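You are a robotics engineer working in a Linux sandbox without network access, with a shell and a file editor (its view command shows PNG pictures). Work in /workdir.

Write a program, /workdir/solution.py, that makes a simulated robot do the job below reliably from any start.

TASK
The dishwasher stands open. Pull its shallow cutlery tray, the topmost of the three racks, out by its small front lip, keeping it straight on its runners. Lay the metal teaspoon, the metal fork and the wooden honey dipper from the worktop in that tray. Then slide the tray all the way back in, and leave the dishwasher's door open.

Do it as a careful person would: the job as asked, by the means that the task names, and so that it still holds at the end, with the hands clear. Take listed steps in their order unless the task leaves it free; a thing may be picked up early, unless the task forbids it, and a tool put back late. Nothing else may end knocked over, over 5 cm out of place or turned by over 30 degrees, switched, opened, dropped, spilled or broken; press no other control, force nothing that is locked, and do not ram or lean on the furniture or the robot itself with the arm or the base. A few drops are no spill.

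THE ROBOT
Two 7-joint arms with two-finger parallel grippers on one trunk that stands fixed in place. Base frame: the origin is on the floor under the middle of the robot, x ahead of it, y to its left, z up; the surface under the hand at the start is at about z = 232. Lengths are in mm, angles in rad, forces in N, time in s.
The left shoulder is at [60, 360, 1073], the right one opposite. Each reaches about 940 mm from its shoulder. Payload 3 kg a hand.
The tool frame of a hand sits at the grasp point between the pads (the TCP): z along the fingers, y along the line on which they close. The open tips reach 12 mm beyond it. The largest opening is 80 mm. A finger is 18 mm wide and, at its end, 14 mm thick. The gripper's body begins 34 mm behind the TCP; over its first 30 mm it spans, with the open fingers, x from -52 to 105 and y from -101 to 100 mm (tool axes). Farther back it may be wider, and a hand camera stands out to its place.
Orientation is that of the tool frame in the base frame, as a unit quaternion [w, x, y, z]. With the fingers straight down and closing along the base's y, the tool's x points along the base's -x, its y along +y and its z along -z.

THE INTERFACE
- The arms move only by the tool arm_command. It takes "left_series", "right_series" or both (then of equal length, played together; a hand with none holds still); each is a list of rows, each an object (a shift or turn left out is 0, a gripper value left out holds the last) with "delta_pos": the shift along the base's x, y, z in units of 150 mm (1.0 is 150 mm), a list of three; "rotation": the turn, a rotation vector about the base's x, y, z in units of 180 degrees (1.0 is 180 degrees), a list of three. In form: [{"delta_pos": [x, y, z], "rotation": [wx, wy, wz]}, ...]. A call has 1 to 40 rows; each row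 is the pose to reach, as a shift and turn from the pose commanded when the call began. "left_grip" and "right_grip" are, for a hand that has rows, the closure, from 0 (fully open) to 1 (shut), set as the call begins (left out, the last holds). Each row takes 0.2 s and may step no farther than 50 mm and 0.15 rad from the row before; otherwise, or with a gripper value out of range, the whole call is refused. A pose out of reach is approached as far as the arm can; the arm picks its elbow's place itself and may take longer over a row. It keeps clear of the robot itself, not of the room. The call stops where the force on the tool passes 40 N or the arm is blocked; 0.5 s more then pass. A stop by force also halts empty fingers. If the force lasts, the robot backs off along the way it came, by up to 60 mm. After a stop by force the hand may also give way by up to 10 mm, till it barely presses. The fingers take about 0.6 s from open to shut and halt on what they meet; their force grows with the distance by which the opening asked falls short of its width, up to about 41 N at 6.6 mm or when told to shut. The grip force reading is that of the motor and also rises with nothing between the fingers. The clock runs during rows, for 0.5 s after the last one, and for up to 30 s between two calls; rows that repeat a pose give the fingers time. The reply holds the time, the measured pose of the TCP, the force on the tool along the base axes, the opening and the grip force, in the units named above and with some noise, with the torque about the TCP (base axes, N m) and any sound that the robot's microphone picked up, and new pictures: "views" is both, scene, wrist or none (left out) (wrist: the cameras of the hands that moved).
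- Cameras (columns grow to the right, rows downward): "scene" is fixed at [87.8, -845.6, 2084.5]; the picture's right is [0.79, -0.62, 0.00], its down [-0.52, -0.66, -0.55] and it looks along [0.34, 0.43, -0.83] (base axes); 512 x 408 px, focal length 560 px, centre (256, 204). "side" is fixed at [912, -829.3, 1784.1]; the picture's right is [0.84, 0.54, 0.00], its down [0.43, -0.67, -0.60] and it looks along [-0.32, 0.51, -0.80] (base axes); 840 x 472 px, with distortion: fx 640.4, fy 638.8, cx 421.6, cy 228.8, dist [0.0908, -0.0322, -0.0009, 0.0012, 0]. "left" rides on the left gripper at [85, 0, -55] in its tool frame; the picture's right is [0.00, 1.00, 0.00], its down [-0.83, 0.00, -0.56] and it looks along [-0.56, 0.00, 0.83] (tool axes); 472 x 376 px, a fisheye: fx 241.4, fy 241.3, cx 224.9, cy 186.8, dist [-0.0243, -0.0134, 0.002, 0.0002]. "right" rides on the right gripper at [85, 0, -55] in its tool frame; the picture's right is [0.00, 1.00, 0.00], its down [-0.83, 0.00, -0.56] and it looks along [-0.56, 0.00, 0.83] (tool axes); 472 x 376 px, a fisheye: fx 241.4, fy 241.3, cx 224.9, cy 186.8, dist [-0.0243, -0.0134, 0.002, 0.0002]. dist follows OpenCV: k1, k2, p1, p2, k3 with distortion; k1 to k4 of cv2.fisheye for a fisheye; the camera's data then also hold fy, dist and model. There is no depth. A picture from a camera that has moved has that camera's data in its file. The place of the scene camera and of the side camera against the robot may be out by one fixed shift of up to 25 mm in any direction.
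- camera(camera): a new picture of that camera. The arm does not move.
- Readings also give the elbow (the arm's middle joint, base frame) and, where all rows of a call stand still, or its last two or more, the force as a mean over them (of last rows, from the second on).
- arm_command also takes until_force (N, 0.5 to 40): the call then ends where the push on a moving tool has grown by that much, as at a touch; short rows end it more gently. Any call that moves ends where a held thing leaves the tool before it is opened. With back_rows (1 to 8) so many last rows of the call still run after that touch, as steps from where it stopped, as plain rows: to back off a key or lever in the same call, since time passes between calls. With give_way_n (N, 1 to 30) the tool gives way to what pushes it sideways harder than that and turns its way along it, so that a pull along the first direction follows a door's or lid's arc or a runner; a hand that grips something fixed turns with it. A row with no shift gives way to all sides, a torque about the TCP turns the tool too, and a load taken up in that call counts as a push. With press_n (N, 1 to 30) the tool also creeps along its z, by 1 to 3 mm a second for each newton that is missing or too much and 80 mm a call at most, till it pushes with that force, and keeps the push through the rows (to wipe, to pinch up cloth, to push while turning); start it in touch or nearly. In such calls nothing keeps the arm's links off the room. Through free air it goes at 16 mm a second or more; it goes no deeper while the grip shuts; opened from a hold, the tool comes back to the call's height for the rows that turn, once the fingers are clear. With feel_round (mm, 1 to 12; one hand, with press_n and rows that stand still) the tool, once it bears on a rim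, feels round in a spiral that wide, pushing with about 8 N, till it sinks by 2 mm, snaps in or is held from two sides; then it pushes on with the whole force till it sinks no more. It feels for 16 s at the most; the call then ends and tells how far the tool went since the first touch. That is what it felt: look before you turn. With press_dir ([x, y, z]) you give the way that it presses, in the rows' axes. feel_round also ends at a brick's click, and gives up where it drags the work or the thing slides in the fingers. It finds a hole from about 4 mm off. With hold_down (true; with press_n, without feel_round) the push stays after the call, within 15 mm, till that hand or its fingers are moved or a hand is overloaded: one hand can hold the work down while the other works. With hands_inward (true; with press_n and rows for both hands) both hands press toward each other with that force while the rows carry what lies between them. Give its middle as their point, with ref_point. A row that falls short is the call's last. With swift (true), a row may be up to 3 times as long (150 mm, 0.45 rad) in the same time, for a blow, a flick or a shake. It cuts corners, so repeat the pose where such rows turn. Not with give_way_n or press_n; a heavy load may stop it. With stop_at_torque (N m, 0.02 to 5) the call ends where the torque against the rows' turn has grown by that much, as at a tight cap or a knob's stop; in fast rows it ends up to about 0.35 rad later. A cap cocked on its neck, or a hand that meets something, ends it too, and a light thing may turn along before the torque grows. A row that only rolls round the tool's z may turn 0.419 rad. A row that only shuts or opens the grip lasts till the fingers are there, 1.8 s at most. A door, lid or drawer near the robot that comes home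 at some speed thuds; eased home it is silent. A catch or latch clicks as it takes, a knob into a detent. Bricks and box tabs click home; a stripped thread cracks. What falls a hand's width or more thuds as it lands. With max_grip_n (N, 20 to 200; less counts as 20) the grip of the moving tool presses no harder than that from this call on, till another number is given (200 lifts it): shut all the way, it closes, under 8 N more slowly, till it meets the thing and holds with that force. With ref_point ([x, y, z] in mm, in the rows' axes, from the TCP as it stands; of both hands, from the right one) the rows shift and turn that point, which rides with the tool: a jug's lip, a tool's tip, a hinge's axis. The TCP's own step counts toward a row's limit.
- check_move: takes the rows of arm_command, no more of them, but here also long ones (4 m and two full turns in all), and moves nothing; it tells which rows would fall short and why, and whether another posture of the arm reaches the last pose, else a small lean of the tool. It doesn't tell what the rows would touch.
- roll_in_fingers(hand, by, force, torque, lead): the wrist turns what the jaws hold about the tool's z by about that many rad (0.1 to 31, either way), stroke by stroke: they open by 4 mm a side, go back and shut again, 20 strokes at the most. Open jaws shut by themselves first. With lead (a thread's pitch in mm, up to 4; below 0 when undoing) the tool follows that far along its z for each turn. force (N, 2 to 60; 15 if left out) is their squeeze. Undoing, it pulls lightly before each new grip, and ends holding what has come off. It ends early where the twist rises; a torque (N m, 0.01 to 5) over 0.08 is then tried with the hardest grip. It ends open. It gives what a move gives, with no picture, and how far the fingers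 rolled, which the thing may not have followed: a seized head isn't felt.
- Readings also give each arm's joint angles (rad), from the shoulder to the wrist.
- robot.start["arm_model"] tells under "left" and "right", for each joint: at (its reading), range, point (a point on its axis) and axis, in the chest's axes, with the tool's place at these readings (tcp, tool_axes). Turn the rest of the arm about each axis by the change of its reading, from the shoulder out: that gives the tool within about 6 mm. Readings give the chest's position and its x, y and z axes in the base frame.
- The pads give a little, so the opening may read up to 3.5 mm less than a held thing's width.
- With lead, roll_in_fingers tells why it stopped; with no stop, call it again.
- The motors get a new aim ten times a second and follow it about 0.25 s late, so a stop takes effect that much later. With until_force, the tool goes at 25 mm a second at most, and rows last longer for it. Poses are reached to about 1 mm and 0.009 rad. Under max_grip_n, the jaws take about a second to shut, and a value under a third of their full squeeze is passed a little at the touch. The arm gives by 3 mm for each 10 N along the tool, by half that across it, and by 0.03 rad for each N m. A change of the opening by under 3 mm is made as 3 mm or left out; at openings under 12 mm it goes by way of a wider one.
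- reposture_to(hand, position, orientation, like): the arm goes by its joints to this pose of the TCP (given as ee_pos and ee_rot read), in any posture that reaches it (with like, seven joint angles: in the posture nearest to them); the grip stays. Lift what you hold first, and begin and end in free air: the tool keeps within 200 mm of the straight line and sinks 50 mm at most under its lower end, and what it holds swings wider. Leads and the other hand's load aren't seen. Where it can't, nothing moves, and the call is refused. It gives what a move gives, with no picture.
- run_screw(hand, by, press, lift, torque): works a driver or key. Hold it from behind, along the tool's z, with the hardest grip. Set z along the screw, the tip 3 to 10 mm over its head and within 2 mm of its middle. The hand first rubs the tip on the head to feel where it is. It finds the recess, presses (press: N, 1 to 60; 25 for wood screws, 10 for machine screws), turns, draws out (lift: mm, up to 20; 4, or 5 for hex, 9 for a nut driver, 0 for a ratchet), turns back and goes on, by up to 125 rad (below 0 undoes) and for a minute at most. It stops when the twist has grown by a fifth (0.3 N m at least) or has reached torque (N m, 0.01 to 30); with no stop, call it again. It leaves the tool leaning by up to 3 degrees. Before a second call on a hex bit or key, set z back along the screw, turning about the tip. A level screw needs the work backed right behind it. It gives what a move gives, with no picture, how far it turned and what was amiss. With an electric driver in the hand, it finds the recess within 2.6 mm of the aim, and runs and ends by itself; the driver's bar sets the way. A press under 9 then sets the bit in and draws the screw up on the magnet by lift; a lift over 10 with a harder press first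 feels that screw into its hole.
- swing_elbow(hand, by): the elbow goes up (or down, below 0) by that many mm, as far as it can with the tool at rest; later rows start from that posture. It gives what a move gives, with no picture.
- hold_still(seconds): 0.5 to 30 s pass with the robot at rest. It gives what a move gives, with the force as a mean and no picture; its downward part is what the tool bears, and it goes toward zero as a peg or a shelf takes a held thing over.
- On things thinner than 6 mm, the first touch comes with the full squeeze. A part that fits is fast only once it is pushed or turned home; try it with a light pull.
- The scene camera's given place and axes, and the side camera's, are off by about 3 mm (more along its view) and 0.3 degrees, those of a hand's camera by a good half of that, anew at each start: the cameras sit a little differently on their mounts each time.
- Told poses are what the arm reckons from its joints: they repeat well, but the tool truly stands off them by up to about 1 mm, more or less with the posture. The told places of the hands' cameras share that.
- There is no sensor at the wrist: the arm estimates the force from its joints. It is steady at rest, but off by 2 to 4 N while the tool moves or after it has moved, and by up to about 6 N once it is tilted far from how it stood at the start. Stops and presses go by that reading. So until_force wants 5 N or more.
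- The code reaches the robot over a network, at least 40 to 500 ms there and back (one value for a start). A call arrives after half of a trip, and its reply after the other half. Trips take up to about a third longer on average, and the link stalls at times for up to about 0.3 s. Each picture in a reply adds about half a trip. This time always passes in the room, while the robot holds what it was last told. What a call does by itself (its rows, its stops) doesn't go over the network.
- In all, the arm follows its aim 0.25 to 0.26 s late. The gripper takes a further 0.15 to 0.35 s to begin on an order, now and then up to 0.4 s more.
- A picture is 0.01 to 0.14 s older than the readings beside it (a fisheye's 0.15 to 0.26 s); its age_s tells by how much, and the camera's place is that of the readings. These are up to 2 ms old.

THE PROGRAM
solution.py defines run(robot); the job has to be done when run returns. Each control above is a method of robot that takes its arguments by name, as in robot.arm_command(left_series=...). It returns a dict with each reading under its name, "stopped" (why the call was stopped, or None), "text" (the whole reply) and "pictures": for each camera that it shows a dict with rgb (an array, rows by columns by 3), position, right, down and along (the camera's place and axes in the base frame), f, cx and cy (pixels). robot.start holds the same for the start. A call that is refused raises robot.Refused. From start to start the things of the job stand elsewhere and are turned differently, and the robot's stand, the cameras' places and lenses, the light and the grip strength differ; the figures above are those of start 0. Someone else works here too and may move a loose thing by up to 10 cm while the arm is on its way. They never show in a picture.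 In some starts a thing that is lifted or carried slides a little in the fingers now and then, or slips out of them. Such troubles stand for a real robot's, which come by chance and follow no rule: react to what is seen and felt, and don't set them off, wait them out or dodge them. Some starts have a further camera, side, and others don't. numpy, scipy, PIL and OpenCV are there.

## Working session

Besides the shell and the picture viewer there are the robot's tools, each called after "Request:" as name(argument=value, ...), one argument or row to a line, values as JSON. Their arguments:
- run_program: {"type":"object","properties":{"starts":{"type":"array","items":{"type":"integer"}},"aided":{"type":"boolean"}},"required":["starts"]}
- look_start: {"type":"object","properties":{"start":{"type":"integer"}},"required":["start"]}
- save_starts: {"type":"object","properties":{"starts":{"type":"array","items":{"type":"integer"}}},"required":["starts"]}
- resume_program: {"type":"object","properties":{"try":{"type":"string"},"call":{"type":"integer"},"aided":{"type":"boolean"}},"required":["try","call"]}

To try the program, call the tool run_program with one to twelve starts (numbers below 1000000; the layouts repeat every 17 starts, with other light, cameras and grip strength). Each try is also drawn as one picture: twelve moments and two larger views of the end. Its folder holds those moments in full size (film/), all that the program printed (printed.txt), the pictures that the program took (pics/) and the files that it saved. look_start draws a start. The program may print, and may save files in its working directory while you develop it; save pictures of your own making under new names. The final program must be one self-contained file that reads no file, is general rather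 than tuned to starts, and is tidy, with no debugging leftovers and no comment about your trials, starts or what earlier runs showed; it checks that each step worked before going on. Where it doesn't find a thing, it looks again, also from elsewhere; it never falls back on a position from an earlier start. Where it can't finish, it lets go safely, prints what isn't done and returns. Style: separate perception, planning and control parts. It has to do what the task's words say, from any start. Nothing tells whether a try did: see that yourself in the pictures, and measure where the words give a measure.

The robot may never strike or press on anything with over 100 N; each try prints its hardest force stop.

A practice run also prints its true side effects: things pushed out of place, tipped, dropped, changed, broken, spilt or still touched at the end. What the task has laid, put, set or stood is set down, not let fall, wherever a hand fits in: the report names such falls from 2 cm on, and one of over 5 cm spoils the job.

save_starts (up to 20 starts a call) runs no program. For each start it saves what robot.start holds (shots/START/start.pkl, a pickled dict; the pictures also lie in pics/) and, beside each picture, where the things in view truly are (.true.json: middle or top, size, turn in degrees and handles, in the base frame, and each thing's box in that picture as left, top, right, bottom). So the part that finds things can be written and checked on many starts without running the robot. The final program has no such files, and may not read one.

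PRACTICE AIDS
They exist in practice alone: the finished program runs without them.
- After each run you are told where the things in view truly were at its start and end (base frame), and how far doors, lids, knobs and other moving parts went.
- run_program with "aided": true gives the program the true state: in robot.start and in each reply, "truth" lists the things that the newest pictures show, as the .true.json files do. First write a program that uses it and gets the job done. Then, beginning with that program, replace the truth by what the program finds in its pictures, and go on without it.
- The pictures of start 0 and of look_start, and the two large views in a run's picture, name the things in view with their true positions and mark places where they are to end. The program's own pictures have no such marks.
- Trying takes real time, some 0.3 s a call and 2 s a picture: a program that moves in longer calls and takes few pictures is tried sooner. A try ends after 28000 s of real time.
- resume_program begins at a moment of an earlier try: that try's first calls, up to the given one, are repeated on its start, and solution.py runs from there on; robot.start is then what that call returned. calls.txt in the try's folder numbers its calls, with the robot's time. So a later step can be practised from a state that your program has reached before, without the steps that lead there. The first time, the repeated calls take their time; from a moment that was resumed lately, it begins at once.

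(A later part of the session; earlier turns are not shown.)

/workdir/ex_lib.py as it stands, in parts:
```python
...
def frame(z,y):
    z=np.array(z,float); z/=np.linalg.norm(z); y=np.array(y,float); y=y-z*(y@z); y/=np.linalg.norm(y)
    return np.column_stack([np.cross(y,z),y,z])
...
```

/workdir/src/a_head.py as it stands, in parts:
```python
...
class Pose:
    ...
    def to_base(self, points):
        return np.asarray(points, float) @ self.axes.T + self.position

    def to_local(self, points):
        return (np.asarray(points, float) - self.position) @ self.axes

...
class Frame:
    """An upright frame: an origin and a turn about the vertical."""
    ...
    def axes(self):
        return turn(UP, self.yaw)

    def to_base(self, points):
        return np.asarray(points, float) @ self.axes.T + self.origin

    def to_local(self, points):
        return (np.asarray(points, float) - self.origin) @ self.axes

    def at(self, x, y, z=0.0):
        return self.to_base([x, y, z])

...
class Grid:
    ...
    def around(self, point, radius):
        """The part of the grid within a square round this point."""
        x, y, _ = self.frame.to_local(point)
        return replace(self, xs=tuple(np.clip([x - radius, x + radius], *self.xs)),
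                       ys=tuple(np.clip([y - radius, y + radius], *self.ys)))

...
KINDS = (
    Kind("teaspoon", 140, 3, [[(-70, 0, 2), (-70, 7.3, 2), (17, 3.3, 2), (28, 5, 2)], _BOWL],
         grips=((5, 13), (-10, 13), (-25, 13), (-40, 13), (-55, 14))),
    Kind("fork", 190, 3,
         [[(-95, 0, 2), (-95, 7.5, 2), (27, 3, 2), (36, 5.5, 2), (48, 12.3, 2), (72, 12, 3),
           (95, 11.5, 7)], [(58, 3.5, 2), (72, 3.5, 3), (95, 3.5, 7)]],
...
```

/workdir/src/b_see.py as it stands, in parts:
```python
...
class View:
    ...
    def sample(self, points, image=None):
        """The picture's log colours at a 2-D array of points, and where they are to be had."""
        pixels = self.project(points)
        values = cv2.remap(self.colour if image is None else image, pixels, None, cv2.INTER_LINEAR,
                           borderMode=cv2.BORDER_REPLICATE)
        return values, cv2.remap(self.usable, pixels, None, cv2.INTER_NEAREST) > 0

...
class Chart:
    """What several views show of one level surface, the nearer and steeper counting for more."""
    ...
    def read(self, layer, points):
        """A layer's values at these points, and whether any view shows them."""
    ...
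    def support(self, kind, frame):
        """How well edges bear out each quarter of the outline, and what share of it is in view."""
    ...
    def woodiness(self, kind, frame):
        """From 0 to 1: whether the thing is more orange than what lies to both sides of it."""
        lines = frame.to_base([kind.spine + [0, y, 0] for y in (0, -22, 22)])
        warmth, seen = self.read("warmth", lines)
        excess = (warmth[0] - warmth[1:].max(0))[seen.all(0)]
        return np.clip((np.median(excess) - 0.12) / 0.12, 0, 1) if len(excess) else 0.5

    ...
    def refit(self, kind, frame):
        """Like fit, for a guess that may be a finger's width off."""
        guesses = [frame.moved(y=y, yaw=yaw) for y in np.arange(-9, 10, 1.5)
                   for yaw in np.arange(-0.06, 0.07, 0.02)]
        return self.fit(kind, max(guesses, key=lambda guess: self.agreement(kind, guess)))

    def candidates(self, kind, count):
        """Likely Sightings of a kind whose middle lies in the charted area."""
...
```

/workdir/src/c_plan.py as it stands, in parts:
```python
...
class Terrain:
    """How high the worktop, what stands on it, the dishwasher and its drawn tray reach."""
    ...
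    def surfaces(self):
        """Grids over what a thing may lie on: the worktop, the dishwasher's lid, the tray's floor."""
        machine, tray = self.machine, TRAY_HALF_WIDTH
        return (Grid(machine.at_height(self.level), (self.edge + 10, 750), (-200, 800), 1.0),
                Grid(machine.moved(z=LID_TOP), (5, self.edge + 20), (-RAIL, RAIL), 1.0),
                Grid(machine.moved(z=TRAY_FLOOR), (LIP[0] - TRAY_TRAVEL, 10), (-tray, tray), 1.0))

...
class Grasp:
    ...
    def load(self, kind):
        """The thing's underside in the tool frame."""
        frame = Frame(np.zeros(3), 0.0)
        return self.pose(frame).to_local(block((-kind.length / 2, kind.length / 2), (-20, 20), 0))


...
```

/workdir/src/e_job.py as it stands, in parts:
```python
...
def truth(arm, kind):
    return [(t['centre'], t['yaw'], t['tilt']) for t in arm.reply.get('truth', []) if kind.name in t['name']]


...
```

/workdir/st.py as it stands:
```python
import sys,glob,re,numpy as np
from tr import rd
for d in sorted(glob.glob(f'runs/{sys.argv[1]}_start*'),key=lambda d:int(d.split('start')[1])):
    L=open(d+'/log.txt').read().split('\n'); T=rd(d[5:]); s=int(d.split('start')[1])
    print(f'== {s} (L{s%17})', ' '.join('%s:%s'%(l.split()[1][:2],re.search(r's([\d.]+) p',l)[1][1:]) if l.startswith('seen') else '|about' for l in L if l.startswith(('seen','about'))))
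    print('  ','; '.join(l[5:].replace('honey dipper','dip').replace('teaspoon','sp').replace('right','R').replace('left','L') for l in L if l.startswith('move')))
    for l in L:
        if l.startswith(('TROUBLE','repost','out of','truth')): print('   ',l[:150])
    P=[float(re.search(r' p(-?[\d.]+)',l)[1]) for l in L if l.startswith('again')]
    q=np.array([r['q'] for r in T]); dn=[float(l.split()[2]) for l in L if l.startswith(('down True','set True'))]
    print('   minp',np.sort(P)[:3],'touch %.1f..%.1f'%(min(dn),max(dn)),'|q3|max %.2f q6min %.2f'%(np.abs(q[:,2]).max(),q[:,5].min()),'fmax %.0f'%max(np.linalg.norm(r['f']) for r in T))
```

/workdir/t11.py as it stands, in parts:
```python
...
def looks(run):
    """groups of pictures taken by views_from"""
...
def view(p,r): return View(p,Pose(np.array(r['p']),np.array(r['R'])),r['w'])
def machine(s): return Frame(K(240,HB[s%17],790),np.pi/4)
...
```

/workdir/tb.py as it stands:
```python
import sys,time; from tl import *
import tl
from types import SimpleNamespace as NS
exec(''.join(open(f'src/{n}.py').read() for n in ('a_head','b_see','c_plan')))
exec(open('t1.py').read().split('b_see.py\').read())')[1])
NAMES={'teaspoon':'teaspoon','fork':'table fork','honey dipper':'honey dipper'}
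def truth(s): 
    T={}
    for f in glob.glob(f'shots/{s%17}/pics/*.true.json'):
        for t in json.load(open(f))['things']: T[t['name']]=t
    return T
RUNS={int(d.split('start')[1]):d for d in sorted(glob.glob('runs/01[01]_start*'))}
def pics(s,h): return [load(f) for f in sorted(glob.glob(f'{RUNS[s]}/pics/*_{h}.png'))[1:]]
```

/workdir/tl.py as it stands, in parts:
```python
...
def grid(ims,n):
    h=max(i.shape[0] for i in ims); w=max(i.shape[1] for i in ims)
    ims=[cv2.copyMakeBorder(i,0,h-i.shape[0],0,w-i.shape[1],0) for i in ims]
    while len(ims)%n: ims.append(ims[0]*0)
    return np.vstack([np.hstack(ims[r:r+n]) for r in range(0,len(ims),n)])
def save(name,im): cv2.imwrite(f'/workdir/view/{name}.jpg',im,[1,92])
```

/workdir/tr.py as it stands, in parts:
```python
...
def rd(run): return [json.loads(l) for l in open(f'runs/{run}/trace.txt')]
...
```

```bash
cd /workdir; for s in 51 54 55 56 57 59 65 67; do mkdir -p /tmp/r; done; sed -i 's/    P=\[float/    if not any(l.startswith("down True") for l in L): continue\n    P=[float/' st.py; python st.py 024 | cut -c1-330; cat lg.py tr.py
```

```text
== 51 (L0) te:.35 fo:.43 ho:.51 |about ho:.41
   1.4 R fork u0 f3 l-8 k0; 2.1 R dip u10 f3 l-8 k0; 7.0 L dip u10 f3 l0 k0; 2.4 R dip u-5 f0 l0 k0; 8.4 L sp u5 f0 l0 k0; 1.3 R sp u5 f3 l0 k0
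    TROUBLE the honey dipper is not under the hand hand [748.  50. 929.]
    truth [([762.0, 128.0, 904.0], -168.0, 108)]
    repost right [-1.05 -0.09  0.7   2.31  0.07  0.89  0.38] 0.9
    reposted [-0.13 -0.06 -0.22  2.31 -0.02  0.89  0.46]
   minp [0.08 0.36 0.37] touch -0.3..1.9 |q3|max 0.70 q6min 0.23 fmax 5
== 54 (L3) te:.43 fo:.55 ho:.48
   1.1 R sp u5 f0 l-8 k0; 3.4 R fork u0 f0 l22 k0; 4.4 L dip u10 f0 l0 k0; 3.5 R dip u10 f3 l0 k0
   minp [0.26 0.37 0.38] touch 0.2..7.7 |q3|max 0.72 q6min 0.26 fmax 13
== 55 (L4) te:.48 fo:.49 ho:.42 |about te:.28 |about te:.30 |about te:.26 |about |about |about |about |about te:.23 |about |about te:.33 |about |about |about |about te:.23 |about te:.27 |about |about |about |about
   1.3 R fork u0 f3 l-8 k0; 4.7 L sp u5 f3 l-8 k0; 0.4 R sp u5 f0 l0 k0; 1.8 R sp u-10 f0 l0 k0; 2.4 R sp u5 f3 l0 k0; 2.9 R sp u-25 f0 l0 k0; 7.7 L dip u10 f0 l0 k0; 3.6 R dip u10 f3 l0 k0; 3.8 R sp u-10 f3 l0 k0
    TROUBLE the teaspoon did not arrive hand [ 667. -320.  852.]
    truth [([694.0, -278.0, 797.0], 135.0, 0)]
    TROUBLE the fingers missed the teaspoon hand [ 700. -286.  822.]
    truth [([694.0, -278.0, 797.0], 135.0, 0)]
    TROUBLE the fingers missed the teaspoon hand [ 691. -272.  824.]
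    truth [([694.0, -278.0, 797.0], 135.0, 0)]
    TROUBLE the fingers missed the teaspoon hand [ 710. -296.  822.]
    truth [([694.0, -278.0, 797.0], 135.0, 0)]
    repost right [-0.7  -0.07  0.35  2.32  0.04  0.89  0.41] 0.7
    reposted [-0.3  -0.06 -0.05  2.31 -0.01  0.89  0.44]
    repost left [-0.48 -0.64  0.26  2.47  0.16  1.3  -0.32] 0.4
    reposted [ 0.09 -0.63 -0.21  2.47 -0.13  1.3  -0.04]
    TROUBLE the fingers missed the teaspoon hand [ 702. -284.  822.]
    truth [([694.0, -278.0, 797.0], 135.0, 0)]
    out of reach teaspoon 1101,256,897 -177 s0.27 p0.33
   minp [0.36 0.39 0.41] touch -0.5..17.9 |q3|max 0.66 q6min 0.23 fmax 7
== 56 (L5) te:.49 fo:.50 ho:.42 |about |about fo:.21 |about |about fo:.20 |about |about fo:.37 |about fo:.46 |about |about fo:.44 |about |about fo:.43 |about fo:.35
   1.5 R sp u5 f0 l-8 k0; 2.4 R dip u10 f3 l-8 k0; 4.0 L fork u0 f0 l0 k0; 0.8 R fork u0 f3 l0 k0; 1.6 R fork u15 f3 l0 k0; 2.5 R fork u0 f0 l0 k0; 3.8 L fork u0 f0 l0 k0; 3.4 R fork u15 f0 l0 k0; 22.2 R fork u0 f3 l38 k50; 21.7 R fork u-20 f3 l38 k50; 23.5 R fork u15 f3 l38 k50; 3.9 R fork u-20 f3 l0 k0
    TROUBLE the fork is not under the hand hand [675.  95. 927.]
    truth [([728.0, 71.0, 901.0], -45.0, 0)]
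    TROUBLE the fork is not under the hand hand [ 423. -596.  830.]
    repost right [-0.86 -0.06  0.5   2.29  0.04  0.9   0.4 ] 0.6
    reposted [-0.42 -0.05  0.06  2.29  0.01  0.9   0.41]
    truth [([728.0, 71.0, 901.0], -45.0, 0)]
    TROUBLE the fork is not under the hand hand [ 832. -453.  883.]
    truth [([728.0, 71.0, 901.0], -45.0, 0)]
    TROUBLE the fork did not arrive hand [ 727. -176.  897.]
    truth [([712.0, -124.0, 807.0], -40.0, 6)]
    TROUBLE the fork is not under the hand hand [ 707. -120.  885.]
    truth [([712.0, -124.0, 807.0], -40.0, 6)]
    TROUBLE the fork is not under the hand hand [ 693. -107.  885.]
    truth [([712.0, -124.0, 807.0], -40.0, 6)]
    TROUBLE the fork did not arrive hand [ 713. -195.  862.]
    repost right [ 0.31  1.44  0.18  0.12 -0.43  2.11 -0.47] 402.4
    reposted [-0.33 -0.05 -0.02  2.29 -0.    0.9   0.42]
    truth [([740.0, -186.0, 797.0], -138.0, 0)]
   minp [-0.02  0.05  0.11] touch -1.9..2.1 |q3|max 0.80 q6min 0.20 fmax 7
== 57 (L6) te:.37 fo:.46 ho:.48 |about fo:.47 |about |about |about |about |about te:.37 |about te:.42 |about te:.42 |about te:.58
   3.4 R fork u0 f3 l22 k0; 2.7 R fork u-20 f3 l0 k0; 6.8 L sp u5 f3 l0 k0; 5.6 L dip u10 f0 l0 k0; 3.7 R dip u10 f3 l0 k0; 7.1 L sp u-10 f3 l-8 k0; 7.0 L sp u5 f3 l-8 k0; 0.5 R sp u5 f3 l0 k0; 2.1 R sp u5 f0 l0 k0
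    TROUBLE the fork did not arrive hand [ 674. -134.  856.]
    truth [([679.0, -133.0, 797.0], 0.0, 0)]
    TROUBLE the teaspoon is not under the hand hand [647. 316. 927.]
    truth [([737.0, 285.0, 901.0], -145.0, 0)]
    repost right [-0.86 -0.25  0.55  2.47  0.17  0.89  0.36] 0.5
    reposted [-0.11 -0.21 -0.19  2.47 -0.05  0.88  0.53]
    TROUBLE the teaspoon did not arrive hand [ 724.  269. 1003.]
    truth [([738.0, 282.0, 901.0], -145.0, 0)]
    TROUBLE the teaspoon did not arrive hand [611. 147. 944.]
    truth [([621.0, 170.0, 901.0], -153.0, 0)]
    TROUBLE the teaspoon did not arrive hand [ 674. -170.  855.]
    truth [([676.0, -160.0, 797.0], 168.0, 0)]
   minp [0.04 0.28 0.32] touch -1.7..2.2 |q3|max 0.55 q6min 0.18 fmax 7
== 59 (L8) te:.38 fo:.48 ho:.48
   0.2 R sp u5 f0 l0 k0; 1.9 R dip u10 f3 l-8 k0; 2.1 R fork u0 f0 l-15 k0
    repost right [-1.12 -0.27  0.8   2.44  0.24  0.9   0.3 ] 0.8
    reposted [-0.16 -0.19 -0.14  2.45 -0.04  0.88  0.5 ]
   minp [0.36 0.44 0.49] touch -2.4..-0.3 |q3|max 0.80 q6min 0.04 fmax 10
== 65 (L14) te:.49 fo:.47 ho:.46 |about te:.37
   0.8 R dip u10 f3 l0 k0; 3.4 R sp u5 f3 l22 k0; 2.6 R sp u-10 f0 l-8 k0; 3.5 R fork u0 f3 l22 k0
    TROUBLE the teaspoon is not under the hand hand [752.  96. 930.]
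    truth [([771.0, 24.0, 901.0], 4.0, 0)]
   minp [-0.05  0.41  0.43] touch -0.3..2.7 |q3|max 0.53 q6min 0.12 fmax 10
from t11 import *
import re
for d in sorted(glob.glob(f'runs/{sys.argv[1]}*')):
    s=int(d.split('start')[1]); M=machine(s); print('==',s); on=False
    for l in open(d+'/log.txt'):
        on|=l.startswith('TROUBLE')
        if on and l.startswith(('TROUBLE','truth','seen','move','out','repost ','about')+tuple(sys.argv[2:])) and 'did not arrive' not in l:
            def loc(m): return str(M.to_local([float(m[1]),float(m[2]),float(m[3])]).round().astype(int).tolist()).replace(' ','')
            l=re.sub(r'\[?(-?\d+)(?:\.0)?, ?(-?\d+)(?:\.0)?, ?(-?\d+)(?:\.0)?\]?',loc,l.strip())
            for a,b in (('honey dipper','dip'),('teaspoon','sp'),('right','R'),('left','L'),('TROUBLE','!'),('the ',''),('truth','T'),('about machine','AM')): l=l.replace(a,b)
            print(l.split(' hand [')[0][:70],end=' ; ')
    print()
import json,sys,numpy as np
np.set_printoptions(precision=2,suppress=True,linewidth=200)
def rd(run): return [json.loads(l) for l in open(f'runs/{run}/trace.txt')]
if __name__=='__main__':
    last=None
    for i,r in enumerate(rd(sys.argv[1])):
        if r['side']!=sys.argv[2]: continue
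        q=np.array(r['q'])
        if last is None or np.abs(q-last).max()>float(sys.argv[3]) or r['head']:
            print(i,'%.0f'%r['t'],' '.join('%5.2f'%x for x in q),'e',np.round(r['elbow']).astype(int),'p',np.round(r['p']).astype(int),'/'.join(r['by'][1:]),r['head'][:int(sys.argv[4]) if len(sys.argv)>4 else 0]); last=qTraceback (most recent call last):
  File "/workdir/st.py", line 4, in <module>
    L=open(d+'/log.txt').read().split('\n'); T=rd(d[5:]); s=int(d.split('start')[1])
      ~~~~^^^^^^^^^^^^^^
FileNotFoundError: [Errno 2] No such file or directory: 'runs/024_start66/log.txt'
```

```bash
cd /workdir && python lg.py 024_start56 again down; python lg.py 024_start57; python - <<'EOF'
from tr import *
from t11 import machine
M=machine(56); T=rd('024_start56')
i=[k for k,r in enumerate(T) if r['stop'] and 'force' in str(r['stop']) and r['by'][0]!='feel']
print([(k,T[k]['stop'][:60],T[k]['by']) for k in i])
for k,r in enumerate(T):
    if i and i[-1]-8<=k<=i[-1]+6: print(k,r['side'][0],M.to_local(r['p']).round(),np.round(r['q'],2),np.round(M.axes.T@np.array(r['R'])[:,2],2),round(r['w']),r['by'],r['head'][:200])
EOF
```

```text
== 56
! fork is not under hand ; about L [308. 381. 196.] ; AM ; seen fork [-362,62,-53] 134 s0.21 p0.23 ; T [([325,333,111], -45.0, 0)] ; move 1.6 R fork u15 f3 l0 k0 ; again fork [-363,65,-53] 131 s0.13 p0.11 [([325,333,111], -45.0, 0)] ; ! fork is not under hand ; repost R [-0.86 -0.06  0.5   2.29  0.04  0.9   0.4 ] 0.6 ; AM ; T [([325,333,111], -45.0, 0)] ; AM ; seen fork [27,-111,5] -47 s0.20 p0.22 ; move 2.5 R fork u0 f0 l0 k0 ; again fork [29,-111,5] -44 s0.22 p0.14 [([325,333,111], -45.0, 0)] ; ! fork is not under hand ; AM ; T [([325,333,111], -45.0, 0)] ; about R [330. 130.   0.] ; seen fork [326,333,106] -44 s0.37 p0.50 ; move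 3.8 L fork u0 f0 l0 k0 ; again fork [326,331,106] -44 s0.60 p0.72 [([325,333,111], -45.0, 0)] ; down False 20.1 ; again fork [326,328,106] -44 s0.55 p0.72 [([325,333,111], -45.0, 0)] ; down True 1.1 ; again fork [304,391,106] -45 s0.62 p0.68 [([304,396,111], -45.0, 0)] ; move 3.4 R fork u15 f0 l0 k0 ; again fork [304,394,106] -44 s0.59 p0.61 [([304,396,111], -45.0, 0)] ; down False 20.0 ; again fork [305,391,106] -44 s0.50 p0.64 [([304,396,111], -45.0, 0)] ; down True 1.9 ; AM ; seen fork [181,208,5] -46 s0.46 p0.55 ; T [([176,207,17], -40.0, 6)] ; move 22.2 R fork u0 f3 l38 k50 ; again fork [183,211,5] -44 s0.14 p0.12 [([176,207,17], -40.0, 6)] ; ! fork is not under hand ; about R [177. 209. 154.] ; AM ; seen fork [179,208,5] -46 s0.44 p0.50 ; T [([176,207,17], -40.0, 6)] ; move 21.7 R fork u-20 f3 l38 k50 ; again fork [182,212,5] -44 s0.11 p0.05 [([176,207,17], -40.0, 6)] ; ! fork is not under hand ; about R [176. 228. 154.] ; AM ; seen fork [179,207,5] -47 s0.43 p0.51 ; T [([176,207,17], -40.0, 6)] ; move 23.5 R fork u15 f3 l38 k50 ; again fork [181,207,5] -46 s0.17 p0.22 [([176,207,17], -40.0, 6)] ; down False 20.1 ; again fork [181,207,5] -47 s0.12 p0.19 [([176,207,17], -40.0, 6)] ; down True -1.2 ; repost R [ 0.31  1.44  0.18  0.12 -0.43  2.11 -0.47] 402.4 ; AM ; seen fork [151,144,5] -138 s0.35 p0.56 ; T [([152,143,7], -138.0, 0)] ; move 3.9 R fork u-20 f3 l0 k0 ; again fork [150,143,5] -138 s0.40 p0.57 [([152,143,7], -138.0, 0)] ; down False 20.1 ; again fork [148,144,5] -138 s0.50 p0.60 [([152,143,7], -138.0, 0)] ; down True -1.4 ; again fork [-285,19,-53] 136 s0.37 p0.54 [([-287,16,-51], 135.0, 0)] ; 
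== 57
AM ; seen fork [147,174,5] 0 s0.47 p0.60 ; T [([146,173,7], 0.0, 0)] ; move 2.7 R fork u-20 f3 l0 k0 ; move 6.8 L sp u5 f3 l0 k0 ; ! sp is not under hand ; about L [439. 507. 196.] ; AM ; T [([483,427,111], -145.0, 0)] ; move 5.6 L dip u10 f0 l0 k0 ; move 3.7 R dip u10 f3 l0 k0 ; repost R [-0.86 -0.25  0.55  2.47  0.17  0.89  0.36] 0.5 ; AM ; about R [330. 130.   0.] ; about L [450. 350.   0.] ; seen sp [481,428,105] -145 s0.37 p0.44 ; move 7.1 L sp u-10 f3 l-8 k0 ; about L [461. 420. 272.] ; seen sp [479,425,105] -145 s0.42 p0.48 ; T [([481,425,111], -145.0, 0)] ; move 7.0 L sp u5 f3 l-8 k0 ; about L [294. 412. 212.] ; seen sp [318,430,105] -153 s0.42 p0.51 ; T [([319,428,111], -153.0, 0)] ; move 0.5 R sp u5 f3 l0 k0 ; AM ; seen sp [125,157,5] 168 s0.58 p0.62 ; T [([125,156,7], 168.0, 0)] ; move 2.1 R sp u5 f0 l0 k0 ; 
[]
```

```bash
cd /workdir && grep -n -i "force\|stop" runs/024_start56/calls.txt | grep -v until_force | head -5 | cut -c1-300; python - <<'EOF'
from tr import *
from t11 import machine
M=machine(56); T=rd('024_start56')
i=[k for k,r in enumerate(T) if r['stop'] and 'feel' not in r['by']]
print([(k,T[k]['stop'][:90],T[k]['by']) for k in i])
j=[k for k,r in enumerate(T) if r['q'][1]>1.2 and r['side']=='right'][0]
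for k,r in enumerate(T):
    if j-8<=k<=j+3: print(k,r['side'][0],M.to_local(r['p']).round(),np.round(r['q'],2),np.round(M.axes.T@np.array(r['R'])[:,2],2),round(r['w']),r['by'],r['head'][:200])
EOF
```

```text
[(214, 'stopped in row 14 (right hand): the held thing left the tool; the commanded pose is now th', ['transfer', 'attempt', 'load_tray'])]
2 r [236. 640. 280.] [ 0.58  0.55  0.54  1.37 -0.28  1.3   0.35] [-0.  0. -1.] 80 ['find_dishwasher', 'run', '<module>'] 
3 r [193. 661. 280.] [ 0.56  0.42  0.57  1.57 -0.24  1.23  0.39] [-0. -0. -1.] 80 ['go', 'travel', 'travel'] 
4 r [193. 661. 280.] [ 0.56  0.42  0.57  1.57 -0.24  1.23  0.38] [-0. -0. -1.] 80 ['find_dishwasher', 'run', '<module>'] 
5 r [-86.  35. 280.] [-0.15  0.13  0.03  1.9  -0.    1.11 -0.91] [ 0.  0. -1.] 80 ['go', 'travel', 'travel'] 
6 r [-86.  36. 280.] [-0.15  0.13  0.03  1.9  -0.    1.11 -0.9 ] [ 0.  0. -1.] 80 ['find_dishwasher', 'run', '<module>'] 
7 r [-200.    1.  130.] [-0.41  0.24 -0.05  2.25  1.21  0.8  -0.63] [ 0.7   0.   -0.72] 80 ['go', 'draw', 'run'] 
8 r [-109.    2.    1.] [-0.65  0.88  0.15  1.94  1.74  1.4  -1.28] [1.   0.02 0.  ] 80 ['go', '_sight', 'draw'] 
9 r [-109.    2.    1.] [-0.65  0.88  0.15  1.94  1.74  1.4  -1.28] [1.   0.02 0.  ] 80 ['_sight', 'draw', 'run'] 
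10 r [-40.   2. -64.] [-0.64  1.32  0.26  1.56  1.78  1.62 -1.35] [0.94 0.01 0.34] 80 ['go', '_sight', 'draw'] 
11 r [-40.   3. -65.] [-0.64  1.32  0.26  1.56  1.78  1.62 -1.35] [0.94 0.   0.34] 80 ['_sight', 'draw', 'run'] 
12 r [-40.   3. -65.] [-0.64  1.32  0.26  1.56  1.78  1.62 -1.35] [0.94 0.   0.34] 21 ['_take_lip', 'draw', 'run'] 
13 r [ 17.   4. -45.] [-0.58  1.32  0.31  1.51  1.83  1.54 -1.33] [0.94 0.01 0.34] 21 ['_take_lip', 'draw', 'run'] 
```

```bash
cd /workdir && python - <<'EOF'
from tr import *
from t11 import machine
M=machine(56); T=rd('024_start56')
j=[k for k,r in enumerate(T) if r['q'][3]<0.3 and r['side']=='right'][0]
for k,r in enumerate(T):
    if j-10<=k<=j+3: print(k,'%.0f'%r['t'],r['side'][0],M.to_local(r['p']).round(),np.round(r['q'],2),np.round(M.axes.T@np.array(r['R'])[:,2],2),round(r['w']),r['by'][:2],str(r['stop'])[:150],r['head'][:200])
print([(k,r['stop'][:80]) for k,r in enumerate(T) if r['stop'] and 'touch' not in r['stop']][:30])
EOF
head -c 600 runs/024_start56/calls.txt; ls runs/024_start56
```

```text
280 753 r [173. 197.  96.] [-0.14  0.63  0.44  1.88 -1.57  0.3  -1.59] [ 0.46 -0.41 -0.79] 62 ['sight_again', 'pick_up'] None 
281 754 r [176. 196.  96.] [-0.14  0.64  0.44  1.87 -1.57  0.3  -1.61] [ 0.46 -0.4  -0.79] 62 ['pick_up', 'transfer'] None 
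282 759 r [176. 196.  40.] [-0.11  0.76  0.42  1.8  -1.76  0.31 -1.45] [ 0.46 -0.4  -0.79] 62 ['feel', 'pick_up'] None 
283 760 r [176. 196.  41.] [-0.11  0.76  0.42  1.8  -1.76  0.31 -1.45] [ 0.46 -0.4  -0.79] 62 ['sight_again', 'pick_up'] None 
284 765 r [177. 197.  19.] [-0.1   0.8   0.4   1.77 -1.82  0.31 -1.4 ] [ 0.46 -0.4  -0.79] 62 ['feel', 'pick_up'] stopped in row 17 (right hand): the force on the tool changed by as much as was asked; the commanded pose now lies on the row's line, as far along as  
285 767 r [176. 197.  19.] [-0.09  0.8   0.4   1.76 -1.82  0.31 -1.39] [ 0.47 -0.4  -0.79] 62 ['feel', 'pick_up'] stopped in row 4 (right hand): the force on the tool changed by as much as was asked; the commanded pose now lies on the row's line, as far along as t 
286 769 r [176. 196.  19.] [-0.09  0.8   0.4   1.77 -1.83  0.31 -1.39] [ 0.46 -0.41 -0.79] 14 ['pick_up', 'transfer'] None 
287 774 r [139. 166. 122.] [ 0.2   0.88  0.35  1.18 -0.75  1.62 -0.7 ] [-0.52 -0.33 -0.79] 13 ['transfer', 'attempt'] None 
288 776 r [126. 156.  72.] [ 0.28  1.28  0.15  0.53 -0.37  1.96 -0.35] [-0.61  0.06 -0.79] 13 ['transfer', 'attempt'] None 
289 779 r [134. 152.  19.] [ 0.3   1.44  0.1   0.35 -0.32  1.92 -0.38] [-0.57  0.05 -0.82] 13 ['feel', 'let_go'] stopped in row 7 (right hand): the force on the tool passed its limit at 83 N (the readings are from after the stop); the commanded pose is now the me 
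290 781 r [143. 144.  19.] [ 0.3   1.51  0.1   0.22 -0.33  1.91 -0.41] [-0.52  0.02 -0.85] 13 ['feel', 'let_go'] stopped in row 1 (right hand): the force on the tool changed by as much as was asked; the commanded pose now lies on the row's line, as far along as t 
291 782 r [140. 144.  19.] [ 0.3   1.49  0.1   0.27 -0.34  1.9  -0.42] [-0.54  0.02 -0.84] 13 ['feel', 'let_go'] stopped in row 1 (right hand): the force on the tool changed by as much as was asked; the commanded pose now lies on the row's line, as far along as t 
292 784 r [142. 143.  19.] [ 0.3   1.48  0.1   0.28 -0.33  1.89 -0.41] [-0.53  0.02 -0.85] 13 ['feel', 'let_go'] stopped in row 1 (right hand): the force on the tool changed by as much as was asked; the commanded pose now lies on the row's line, as far along as t 
293 786 r [142. 142.  20.] [ 0.3   1.47  0.1   0.3  -0.33  1.88 -0.41] [-0.53  0.02 -0.85] 29 ['let_go', 'attempt'] None 
[(14, 'stopped in row 11 (right hand): the force on the tool changed by as much as was '), (15, 'stopped in row 3 (right hand): the force on the tool changed by as much as was a'), (17, 'stopped in row 18 (right hand): the force on the tool changed by as much as was '), (18, 'stopped in row 4 (right hand): the force on the tool changed by as much as was a'), (22, 'stopped in row 18 (right hand): the force on the tool changed by as much as was '), (23, 'stopped in row 6 (right hand): the force on the tool changed by as much as was a'), (56, 'stopped in row 16 (right hand): the force on the tool changed by as much as was '), (57, 'stopped in row 4 (right hand): the force on the tool changed by as much as was a'), (62, 'stopped in row 14 (right hand): the force on the tool changed by as much as was '), (63, 'stopped in row 3 (right hand): the force on the tool changed by as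 much as was a'), (75, 'stopped in row 15 (right hand): the force on the tool changed by as much as was '), (76, 'stopped in row 5 (right hand): the force on the tool changed by as much as was a'), (81, 'stopped in row 12 (right hand): the force on the tool changed by as much as was '), (82, 'stopped in row 3 (right hand): the force on the tool changed by as much as was a'), (96, 'stopped in row 16 (left hand): the force on the tool changed by as much as was a'), (97, 'stopped in row 4 (left hand): the force on the tool changed by as much as was as'), (101, 'stopped in row 11 (left hand): the force on the tool changed by as much as was a'), (102, 'stopped in row 4 (left hand): the force on the tool changed by as much as was as'), (194, 'stopped in row 15 (left hand): the force on the tool changed by as much as was a'), (195, 'stopped in row 4 (left hand): the force on the tool changed by as much as was as'), (199, 'stopped in row 12 (left hand): the force on the tool changed by as much as was a'), (200, 'stopped in row 4 (left hand): the force on the tool changed by as much as was as'), (211, 'stopped in row 15 (right hand): the force on the tool changed by as much as was '), (212, 'stopped in row 5 (right hand): the force on the tool changed by as much as was a'), (214, 'stopped in row 14 (right hand): the held thing left the tool; the commanded pose'), (284, 'stopped in row 17 (right hand): the force on the tool changed by as much as was '), (285, 'stopped in row 4 (right hand): the force on the tool changed by as much as was a'), (289, 'stopped in row 7 (right hand): the force on the tool passed its limit at 83 N (t'), (290, 'stopped in row 1 (right hand): the force on the tool changed by as much as was a'), (291, 'stopped in row 1 (right hand): the force on the tool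 changed by as much as was a')]
1 3.7 s arm_command
2 8.5 s arm_command
3 9.6 s arm_command
4 11.8 s arm_command
5 12.9 s arm_command
6 18.0 s arm_command
7 19.2 s arm_command
8 23.3 s arm_command
9 25.4 s arm_command
10 26.6 s arm_command
11 28.3 s arm_command
12 29.5 s arm_command
13 31.5 s arm_command
14 34.8 s arm_command
15 38.0 s arm_command
16 39.5 s arm_command
17 40.7 s arm_command
18 45.2 s arm_command
19 46.9 s arm_command
20 48.5 s arm_command
21 49.6 s arm_command
22 54.4 s arm_command
23 59.0 s arm_command
24 61.1 s arm_command
25 62.7 s arm_command
26 67.5 s arm_command
27 72.3 s arm_command
28 73.4 s arm_commcalls.txt
film
film.png
log.txt
pics
printed.txt
solution.py
trace.txt
```

```bash
cd /workdir && cat > t19.py <<'EOF'
from t11 import *
def grp(run,fn):
    T=[r for r in rd(run) if r['by'][:2]==['views_from',fn]]
    fs=[f for f,p,r in looks(run) if r['by'][:2]==['views_from',fn]]
    assert len(fs)==len(T),(len(fs),len(T))
    return list(zip(fs,T))
if __name__=='__main__':
    ims=[]
    for run,ki,T in (('024_start56',1,(325,333,-45)),('024_start57',0,(483,427,-145))):
        G=grp(run,'look_about')[:4]; s=int(run.split('start')[1]); M=machine(s); te=Terrain(M,897.,247.)
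        V=[view(load(f),r) for f,r in G]
        ch=Chart(V,te.surfaces[0].around(np.array(G[1][1]['p']),260))
        x=ch.refit(KINDS[ki],Frame(M.at(T[0],T[1],107),np.radians(T[2])))
        su,sh=ch.support(x.kind,x.frame); cl,sn=ch.read('clutter',x.frame.to_base(x.kind.halo))
        print(run,x.score,su,sh,1-(cl*sn).sum()/sn.sum(),ch.woodiness(x.kind,x.frame))
        print([(M.to_local(c.frame.origin).round().tolist(),round(float(c.score),2)) for c in sorted(ch.candidates(KINDS[ki],12),key=lambda c:-c.score)[:3]])
        ims+=[gam(cv2.imread(G[i][0]),.7) for i in (1,2)]
    G=[(f,r) for f,p,r in looks('024_start55') if r['by'][0]=='sight_again' and r['p'][2]<900 and r['p'][2]>800]
    ims+=[gam(cv2.imread(G[i][0]),.7) for i in (0,1)]
    save('a',tl.grid(ims,2))
EOF
python t19.py
```

```text
024_start56 0.11267745071167094 [0.7  0.45 0.67 0.61] [0.98 1.   0.41 0.03] 0.9182100555993411 0.8966681224429304
[([515.0, 662.0, 107.0], 0.17), ([569.0, 550.0, 107.0], 0.16), ([554.0, 420.0, 107.0], 0.16)]
024_start57 0.34024119715389145 [0.39 0.13 0.32 0.09] [0.59 0.29 1.   1.  ] 0.8432595324020782 0.0
[([481.0, 434.0, 107.0], 0.26), ([531.0, 430.0, 107.0], 0.13), ([650.0, 790.0, 107.0], 0.12)]
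```

View /workdir/view/a.jpg

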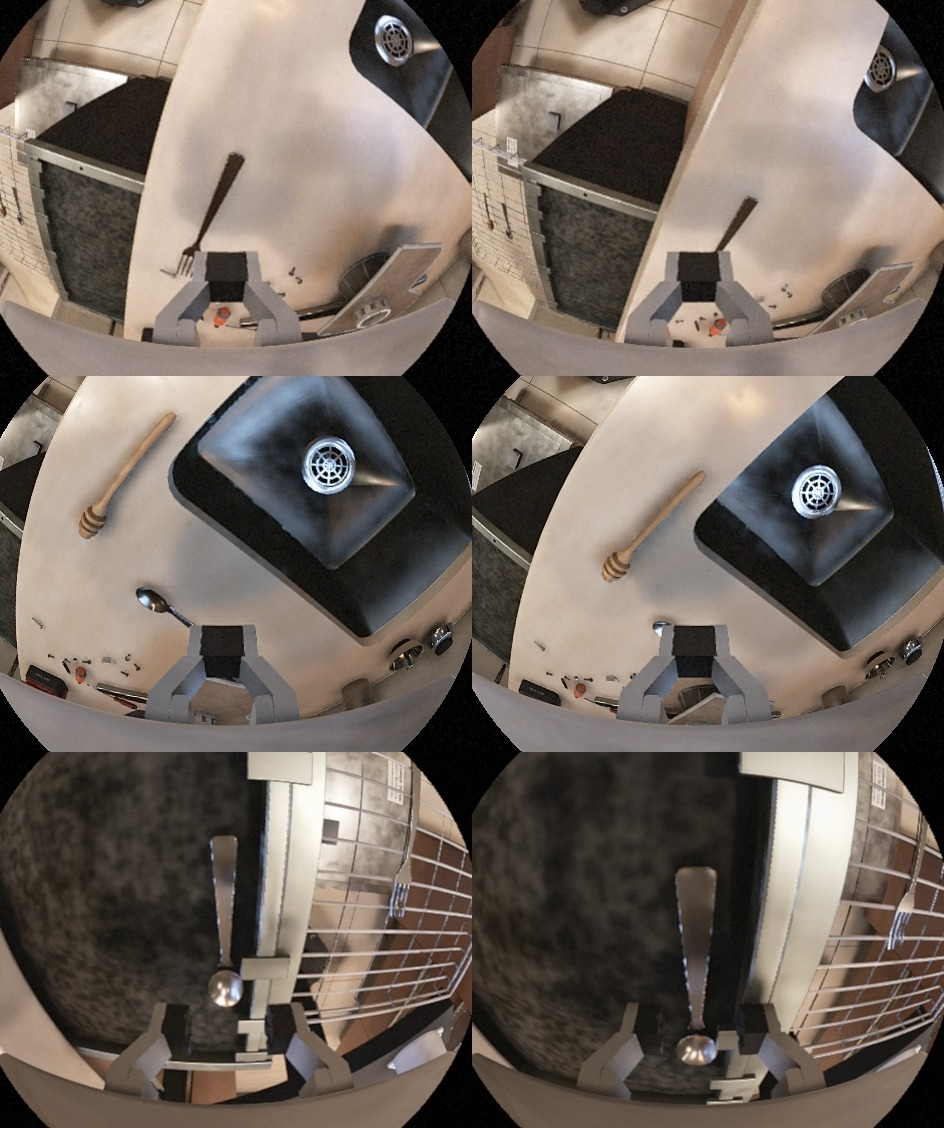

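```bash
cd /workdir && cat t14.py && cat > t20.py <<'EOF'
from t19 import *
import re
R={0:[],1:[],2:[]}
for d in sorted(glob.glob('runs/02[14]_start*')+glob.glob('runs/01[56]_start*')):
    run=d[5:]; s=int(run.split('start')[1]); M=machine(s)
    try: G=grp(run,'survey')[:10]
    except Exception as e: print(run,'skip'); continue
    if not G: continue
    T=truth(s)
    for ki,k in enumerate(KINDS):
        t=T[NAMES[k.name]]; fr=Frame(np.array([*t['centre'][:2],897.]),np.radians(t['yaw']))
        for f,r in G:
            v=view(load(f),r)
            if np.linalg.norm(v.position-fr.origin)>360: continue
            lines=fr.to_base([k.spine+[0,y,0] for y in (0,-22,22)])
            c,seen=v.sample(lines); ok=seen.all(0)
            if ok.mean()<.8: continue
            w=c[...,0]-c[...,2]; g=c.mean(-1)
            R[ki].append((np.median((w[0]-w[1:].max(0))[ok]),np.median((g[0]-g[1:].mean(0))[ok])))
for ki in R:
    a=np.array(R[ki]); print(KINDS[ki].name,len(a),'warm',np.percentile(a[:,0],[0,5,50,95,100]).round(2),'grey',np.percentile(a[:,1],[0,5,50,95,100]).round(2))
    if ki<2: print('  warm ones',a[a[:,0]>.12].round(2).tolist()[:25])
G=grp('024_start56','look_about')[:4]; k=KINDS[1]; fr=Frame(machine(56).at(325,331,107),np.radians(-45))
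for f,r in G:
    c,seen=view(load(f),r).sample(fr.to_base([k.spine+[0,y,0] for y in (0,-22,22)])); ok=seen.all(0); w=c[...,0]-c[...,2]; g=c.mean(-1)
    if ok.any(): print(np.median((w[0]-w[1:].max(0))[ok]),np.median((g[0]-g[1:].mean(0))[ok]))
EOF
python t20.py
```

```text
from t11 import *
from multiprocessing import Pool
cv2.setNumThreads(1)
def one(d):
    s=int(d.split('start')[1]); T=truth(s)
    lv=[l.split() for l in open(d+'/log.txt') if l.startswith('survey')][0]; n=int(lv[1]); level=float(lv[2])
    fs=sorted(glob.glob(d+'/pics/*_left.png'))[1:1+n]
    views=[mk(load(f),0) for f in fs]
    te=Terrain(machine(s),level,247.); ch=Chart(views,te.surfaces[0])
    true={k:Sighting(k,Frame(np.array(T[NAMES[k.name]]['centre'],float),np.radians(T[NAMES[k.name]]['yaw'])),1,1,None) for k in KINDS}
    out=f'{s:4d} L{s%17:2d}'
    for k in KINDS:
        c=ch.candidates(k,12)
        good=[x for x in c if np.linalg.norm(x.frame.origin[:2]-true[k].frame.origin[:2])<15 and abs(wrap(x.frame.yaw-true[k].frame.yaw))<.2]
        bad=[x for x in c if not any(x.overlaps(t) for t in true.values())]
        f=lambda x:'%.2f/%.2f'%(x.score,x.presence)
        b=max(bad,key=lambda x:x.score,default=None)
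        out+=' | '+(f(max(good,key=lambda x:x.score)) if good else '  none   ')+' x '+(f(b)+'@%d,%d'%tuple(machine(s).to_local(b.frame.origin)[:2]) if b else '')
    return out
if __name__=='__main__':
    ds=sorted(sum((glob.glob(f'runs/{a}_start*') for a in sys.argv[1:]),[]))
    with Pool(4) as p: print('\n'.join(p.map(one,ds)))
015_start35 skip
015_start36 skip
015_start37 skip
015_start38 skip
015_start39 skip
015_start40 skip
015_start41 skip
015_start42 skip
016_start35 skip
016_start36 skip
016_start41 skip
016_start49 skip
teaspoon 50 warm [-0.4  -0.36  0.06  0.16  0.21] grey [-1.72 -1.66 -1.16  0.38  0.69]
  warm ones [[0.15000000596046448, -1.4900000095367432], [0.1599999964237213, -1.2100000381469727], [0.12999999523162842, -0.7900000214576721], [0.12999999523162842, -1.159999966621399], [0.17000000178813934, -1.6799999475479126], [0.1599999964237213, -1.7200000286102295], [0.20000000298023224, -1.6699999570846558], [0.20999999344348907, -1.590000033378601], [0.12999999523162842, -1.159999966621399]]
fork 79 warm [-0.47 -0.36 -0.07  0.12  0.15] grey [-1.51 -1.37 -0.78  0.01  0.26]
  warm ones [[0.14000000059604645, -1.0099999904632568], [0.11999999731779099, -1.1200000047683716], [0.12999999523162842, -1.1799999475479126], [0.15000000596046448, -1.399999976158142]]
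honey dipper 83 warm [-0.05 -0.    0.34  0.45  0.53] grey [-0.57 -0.49 -0.31  0.17  0.61]
0.26724935 -1.7950155
0.26955783 -1.561339
0.22715855 -1.3539684
0.14508128 -1.4204895
```

```bash
cd /workdir && python - <<'EOF'
import glob,json,cv2,numpy as np
from t11 import *
M=machine(0); seen={}
for f in glob.glob('shots/0/pics/*.true.json')+glob.glob('shots/2/pics/*.true.json')+glob.glob('shots/5/pics/*.true.json'):
    for t in json.load(open(f))['things']:
        if 'centre' in t: seen[t['name']]=(M.to_local(t['centre']).round().astype(int).tolist(),t.get('size'))
for k,v in seen.items():
    if v[0][0]>250 and v[0][2]>125: print(k,v)
a=cv2.imread('start0/pics/000_scene.png'); b=cv2.imread(glob.glob('shots/0/pics/*side.png')[0]); a=cv2.imread(glob.glob('shots/0/pics/*scene.png')[0])
a=cv2.resize(a,None,fx=472/408,fy=472/408)
save('a',gam(np.hstack([a,b[:,200:]]),.8))
EOF
```

```text
dishwasher filter ([644, 331, 166], [240.0, 205.0, 119.0])
```

View /workdir/view/a.jpg

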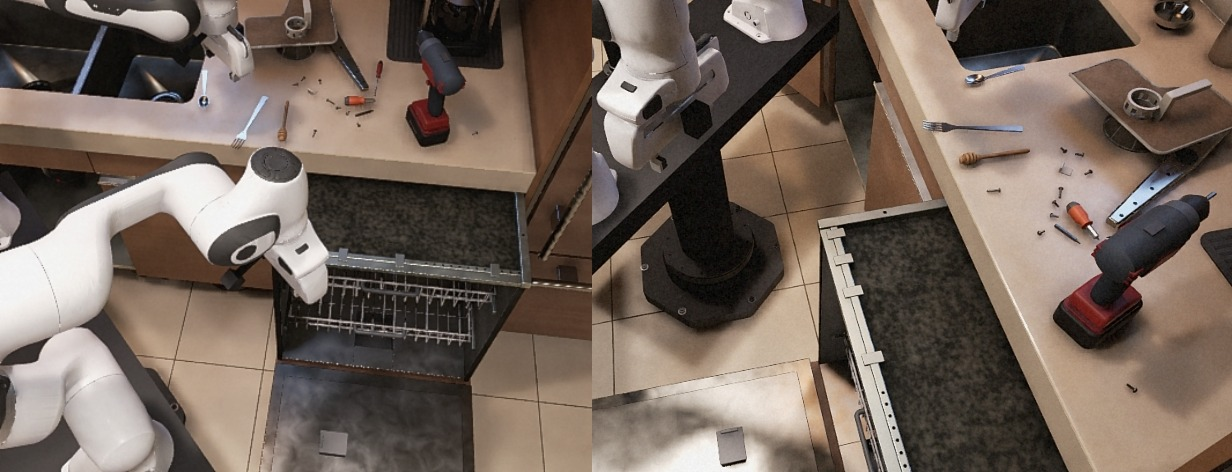

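```bash
cd /workdir && python - <<'EOF'
from t19 import *
M=machine(55)
G=grp('024_start55','survey')[:1]+[g for g in grp('024_start55','look_about') if M.to_local(g[1]['p'])[1]>620][:4]
ims=[]
for f,r in [G[0],G[1],G[2],G[4]]:
    print(M.to_local(r['p']).round()); im=gam(cv2.imread(f),.7); v=view(load(f),r)
    ims.append(im)
save('a',tl.grid(ims,2))
EOF
```

```text
[330. 625. 330.]
[427. 765. 246.]
[435. 697. 247.]
[373. 636. 246.]
```

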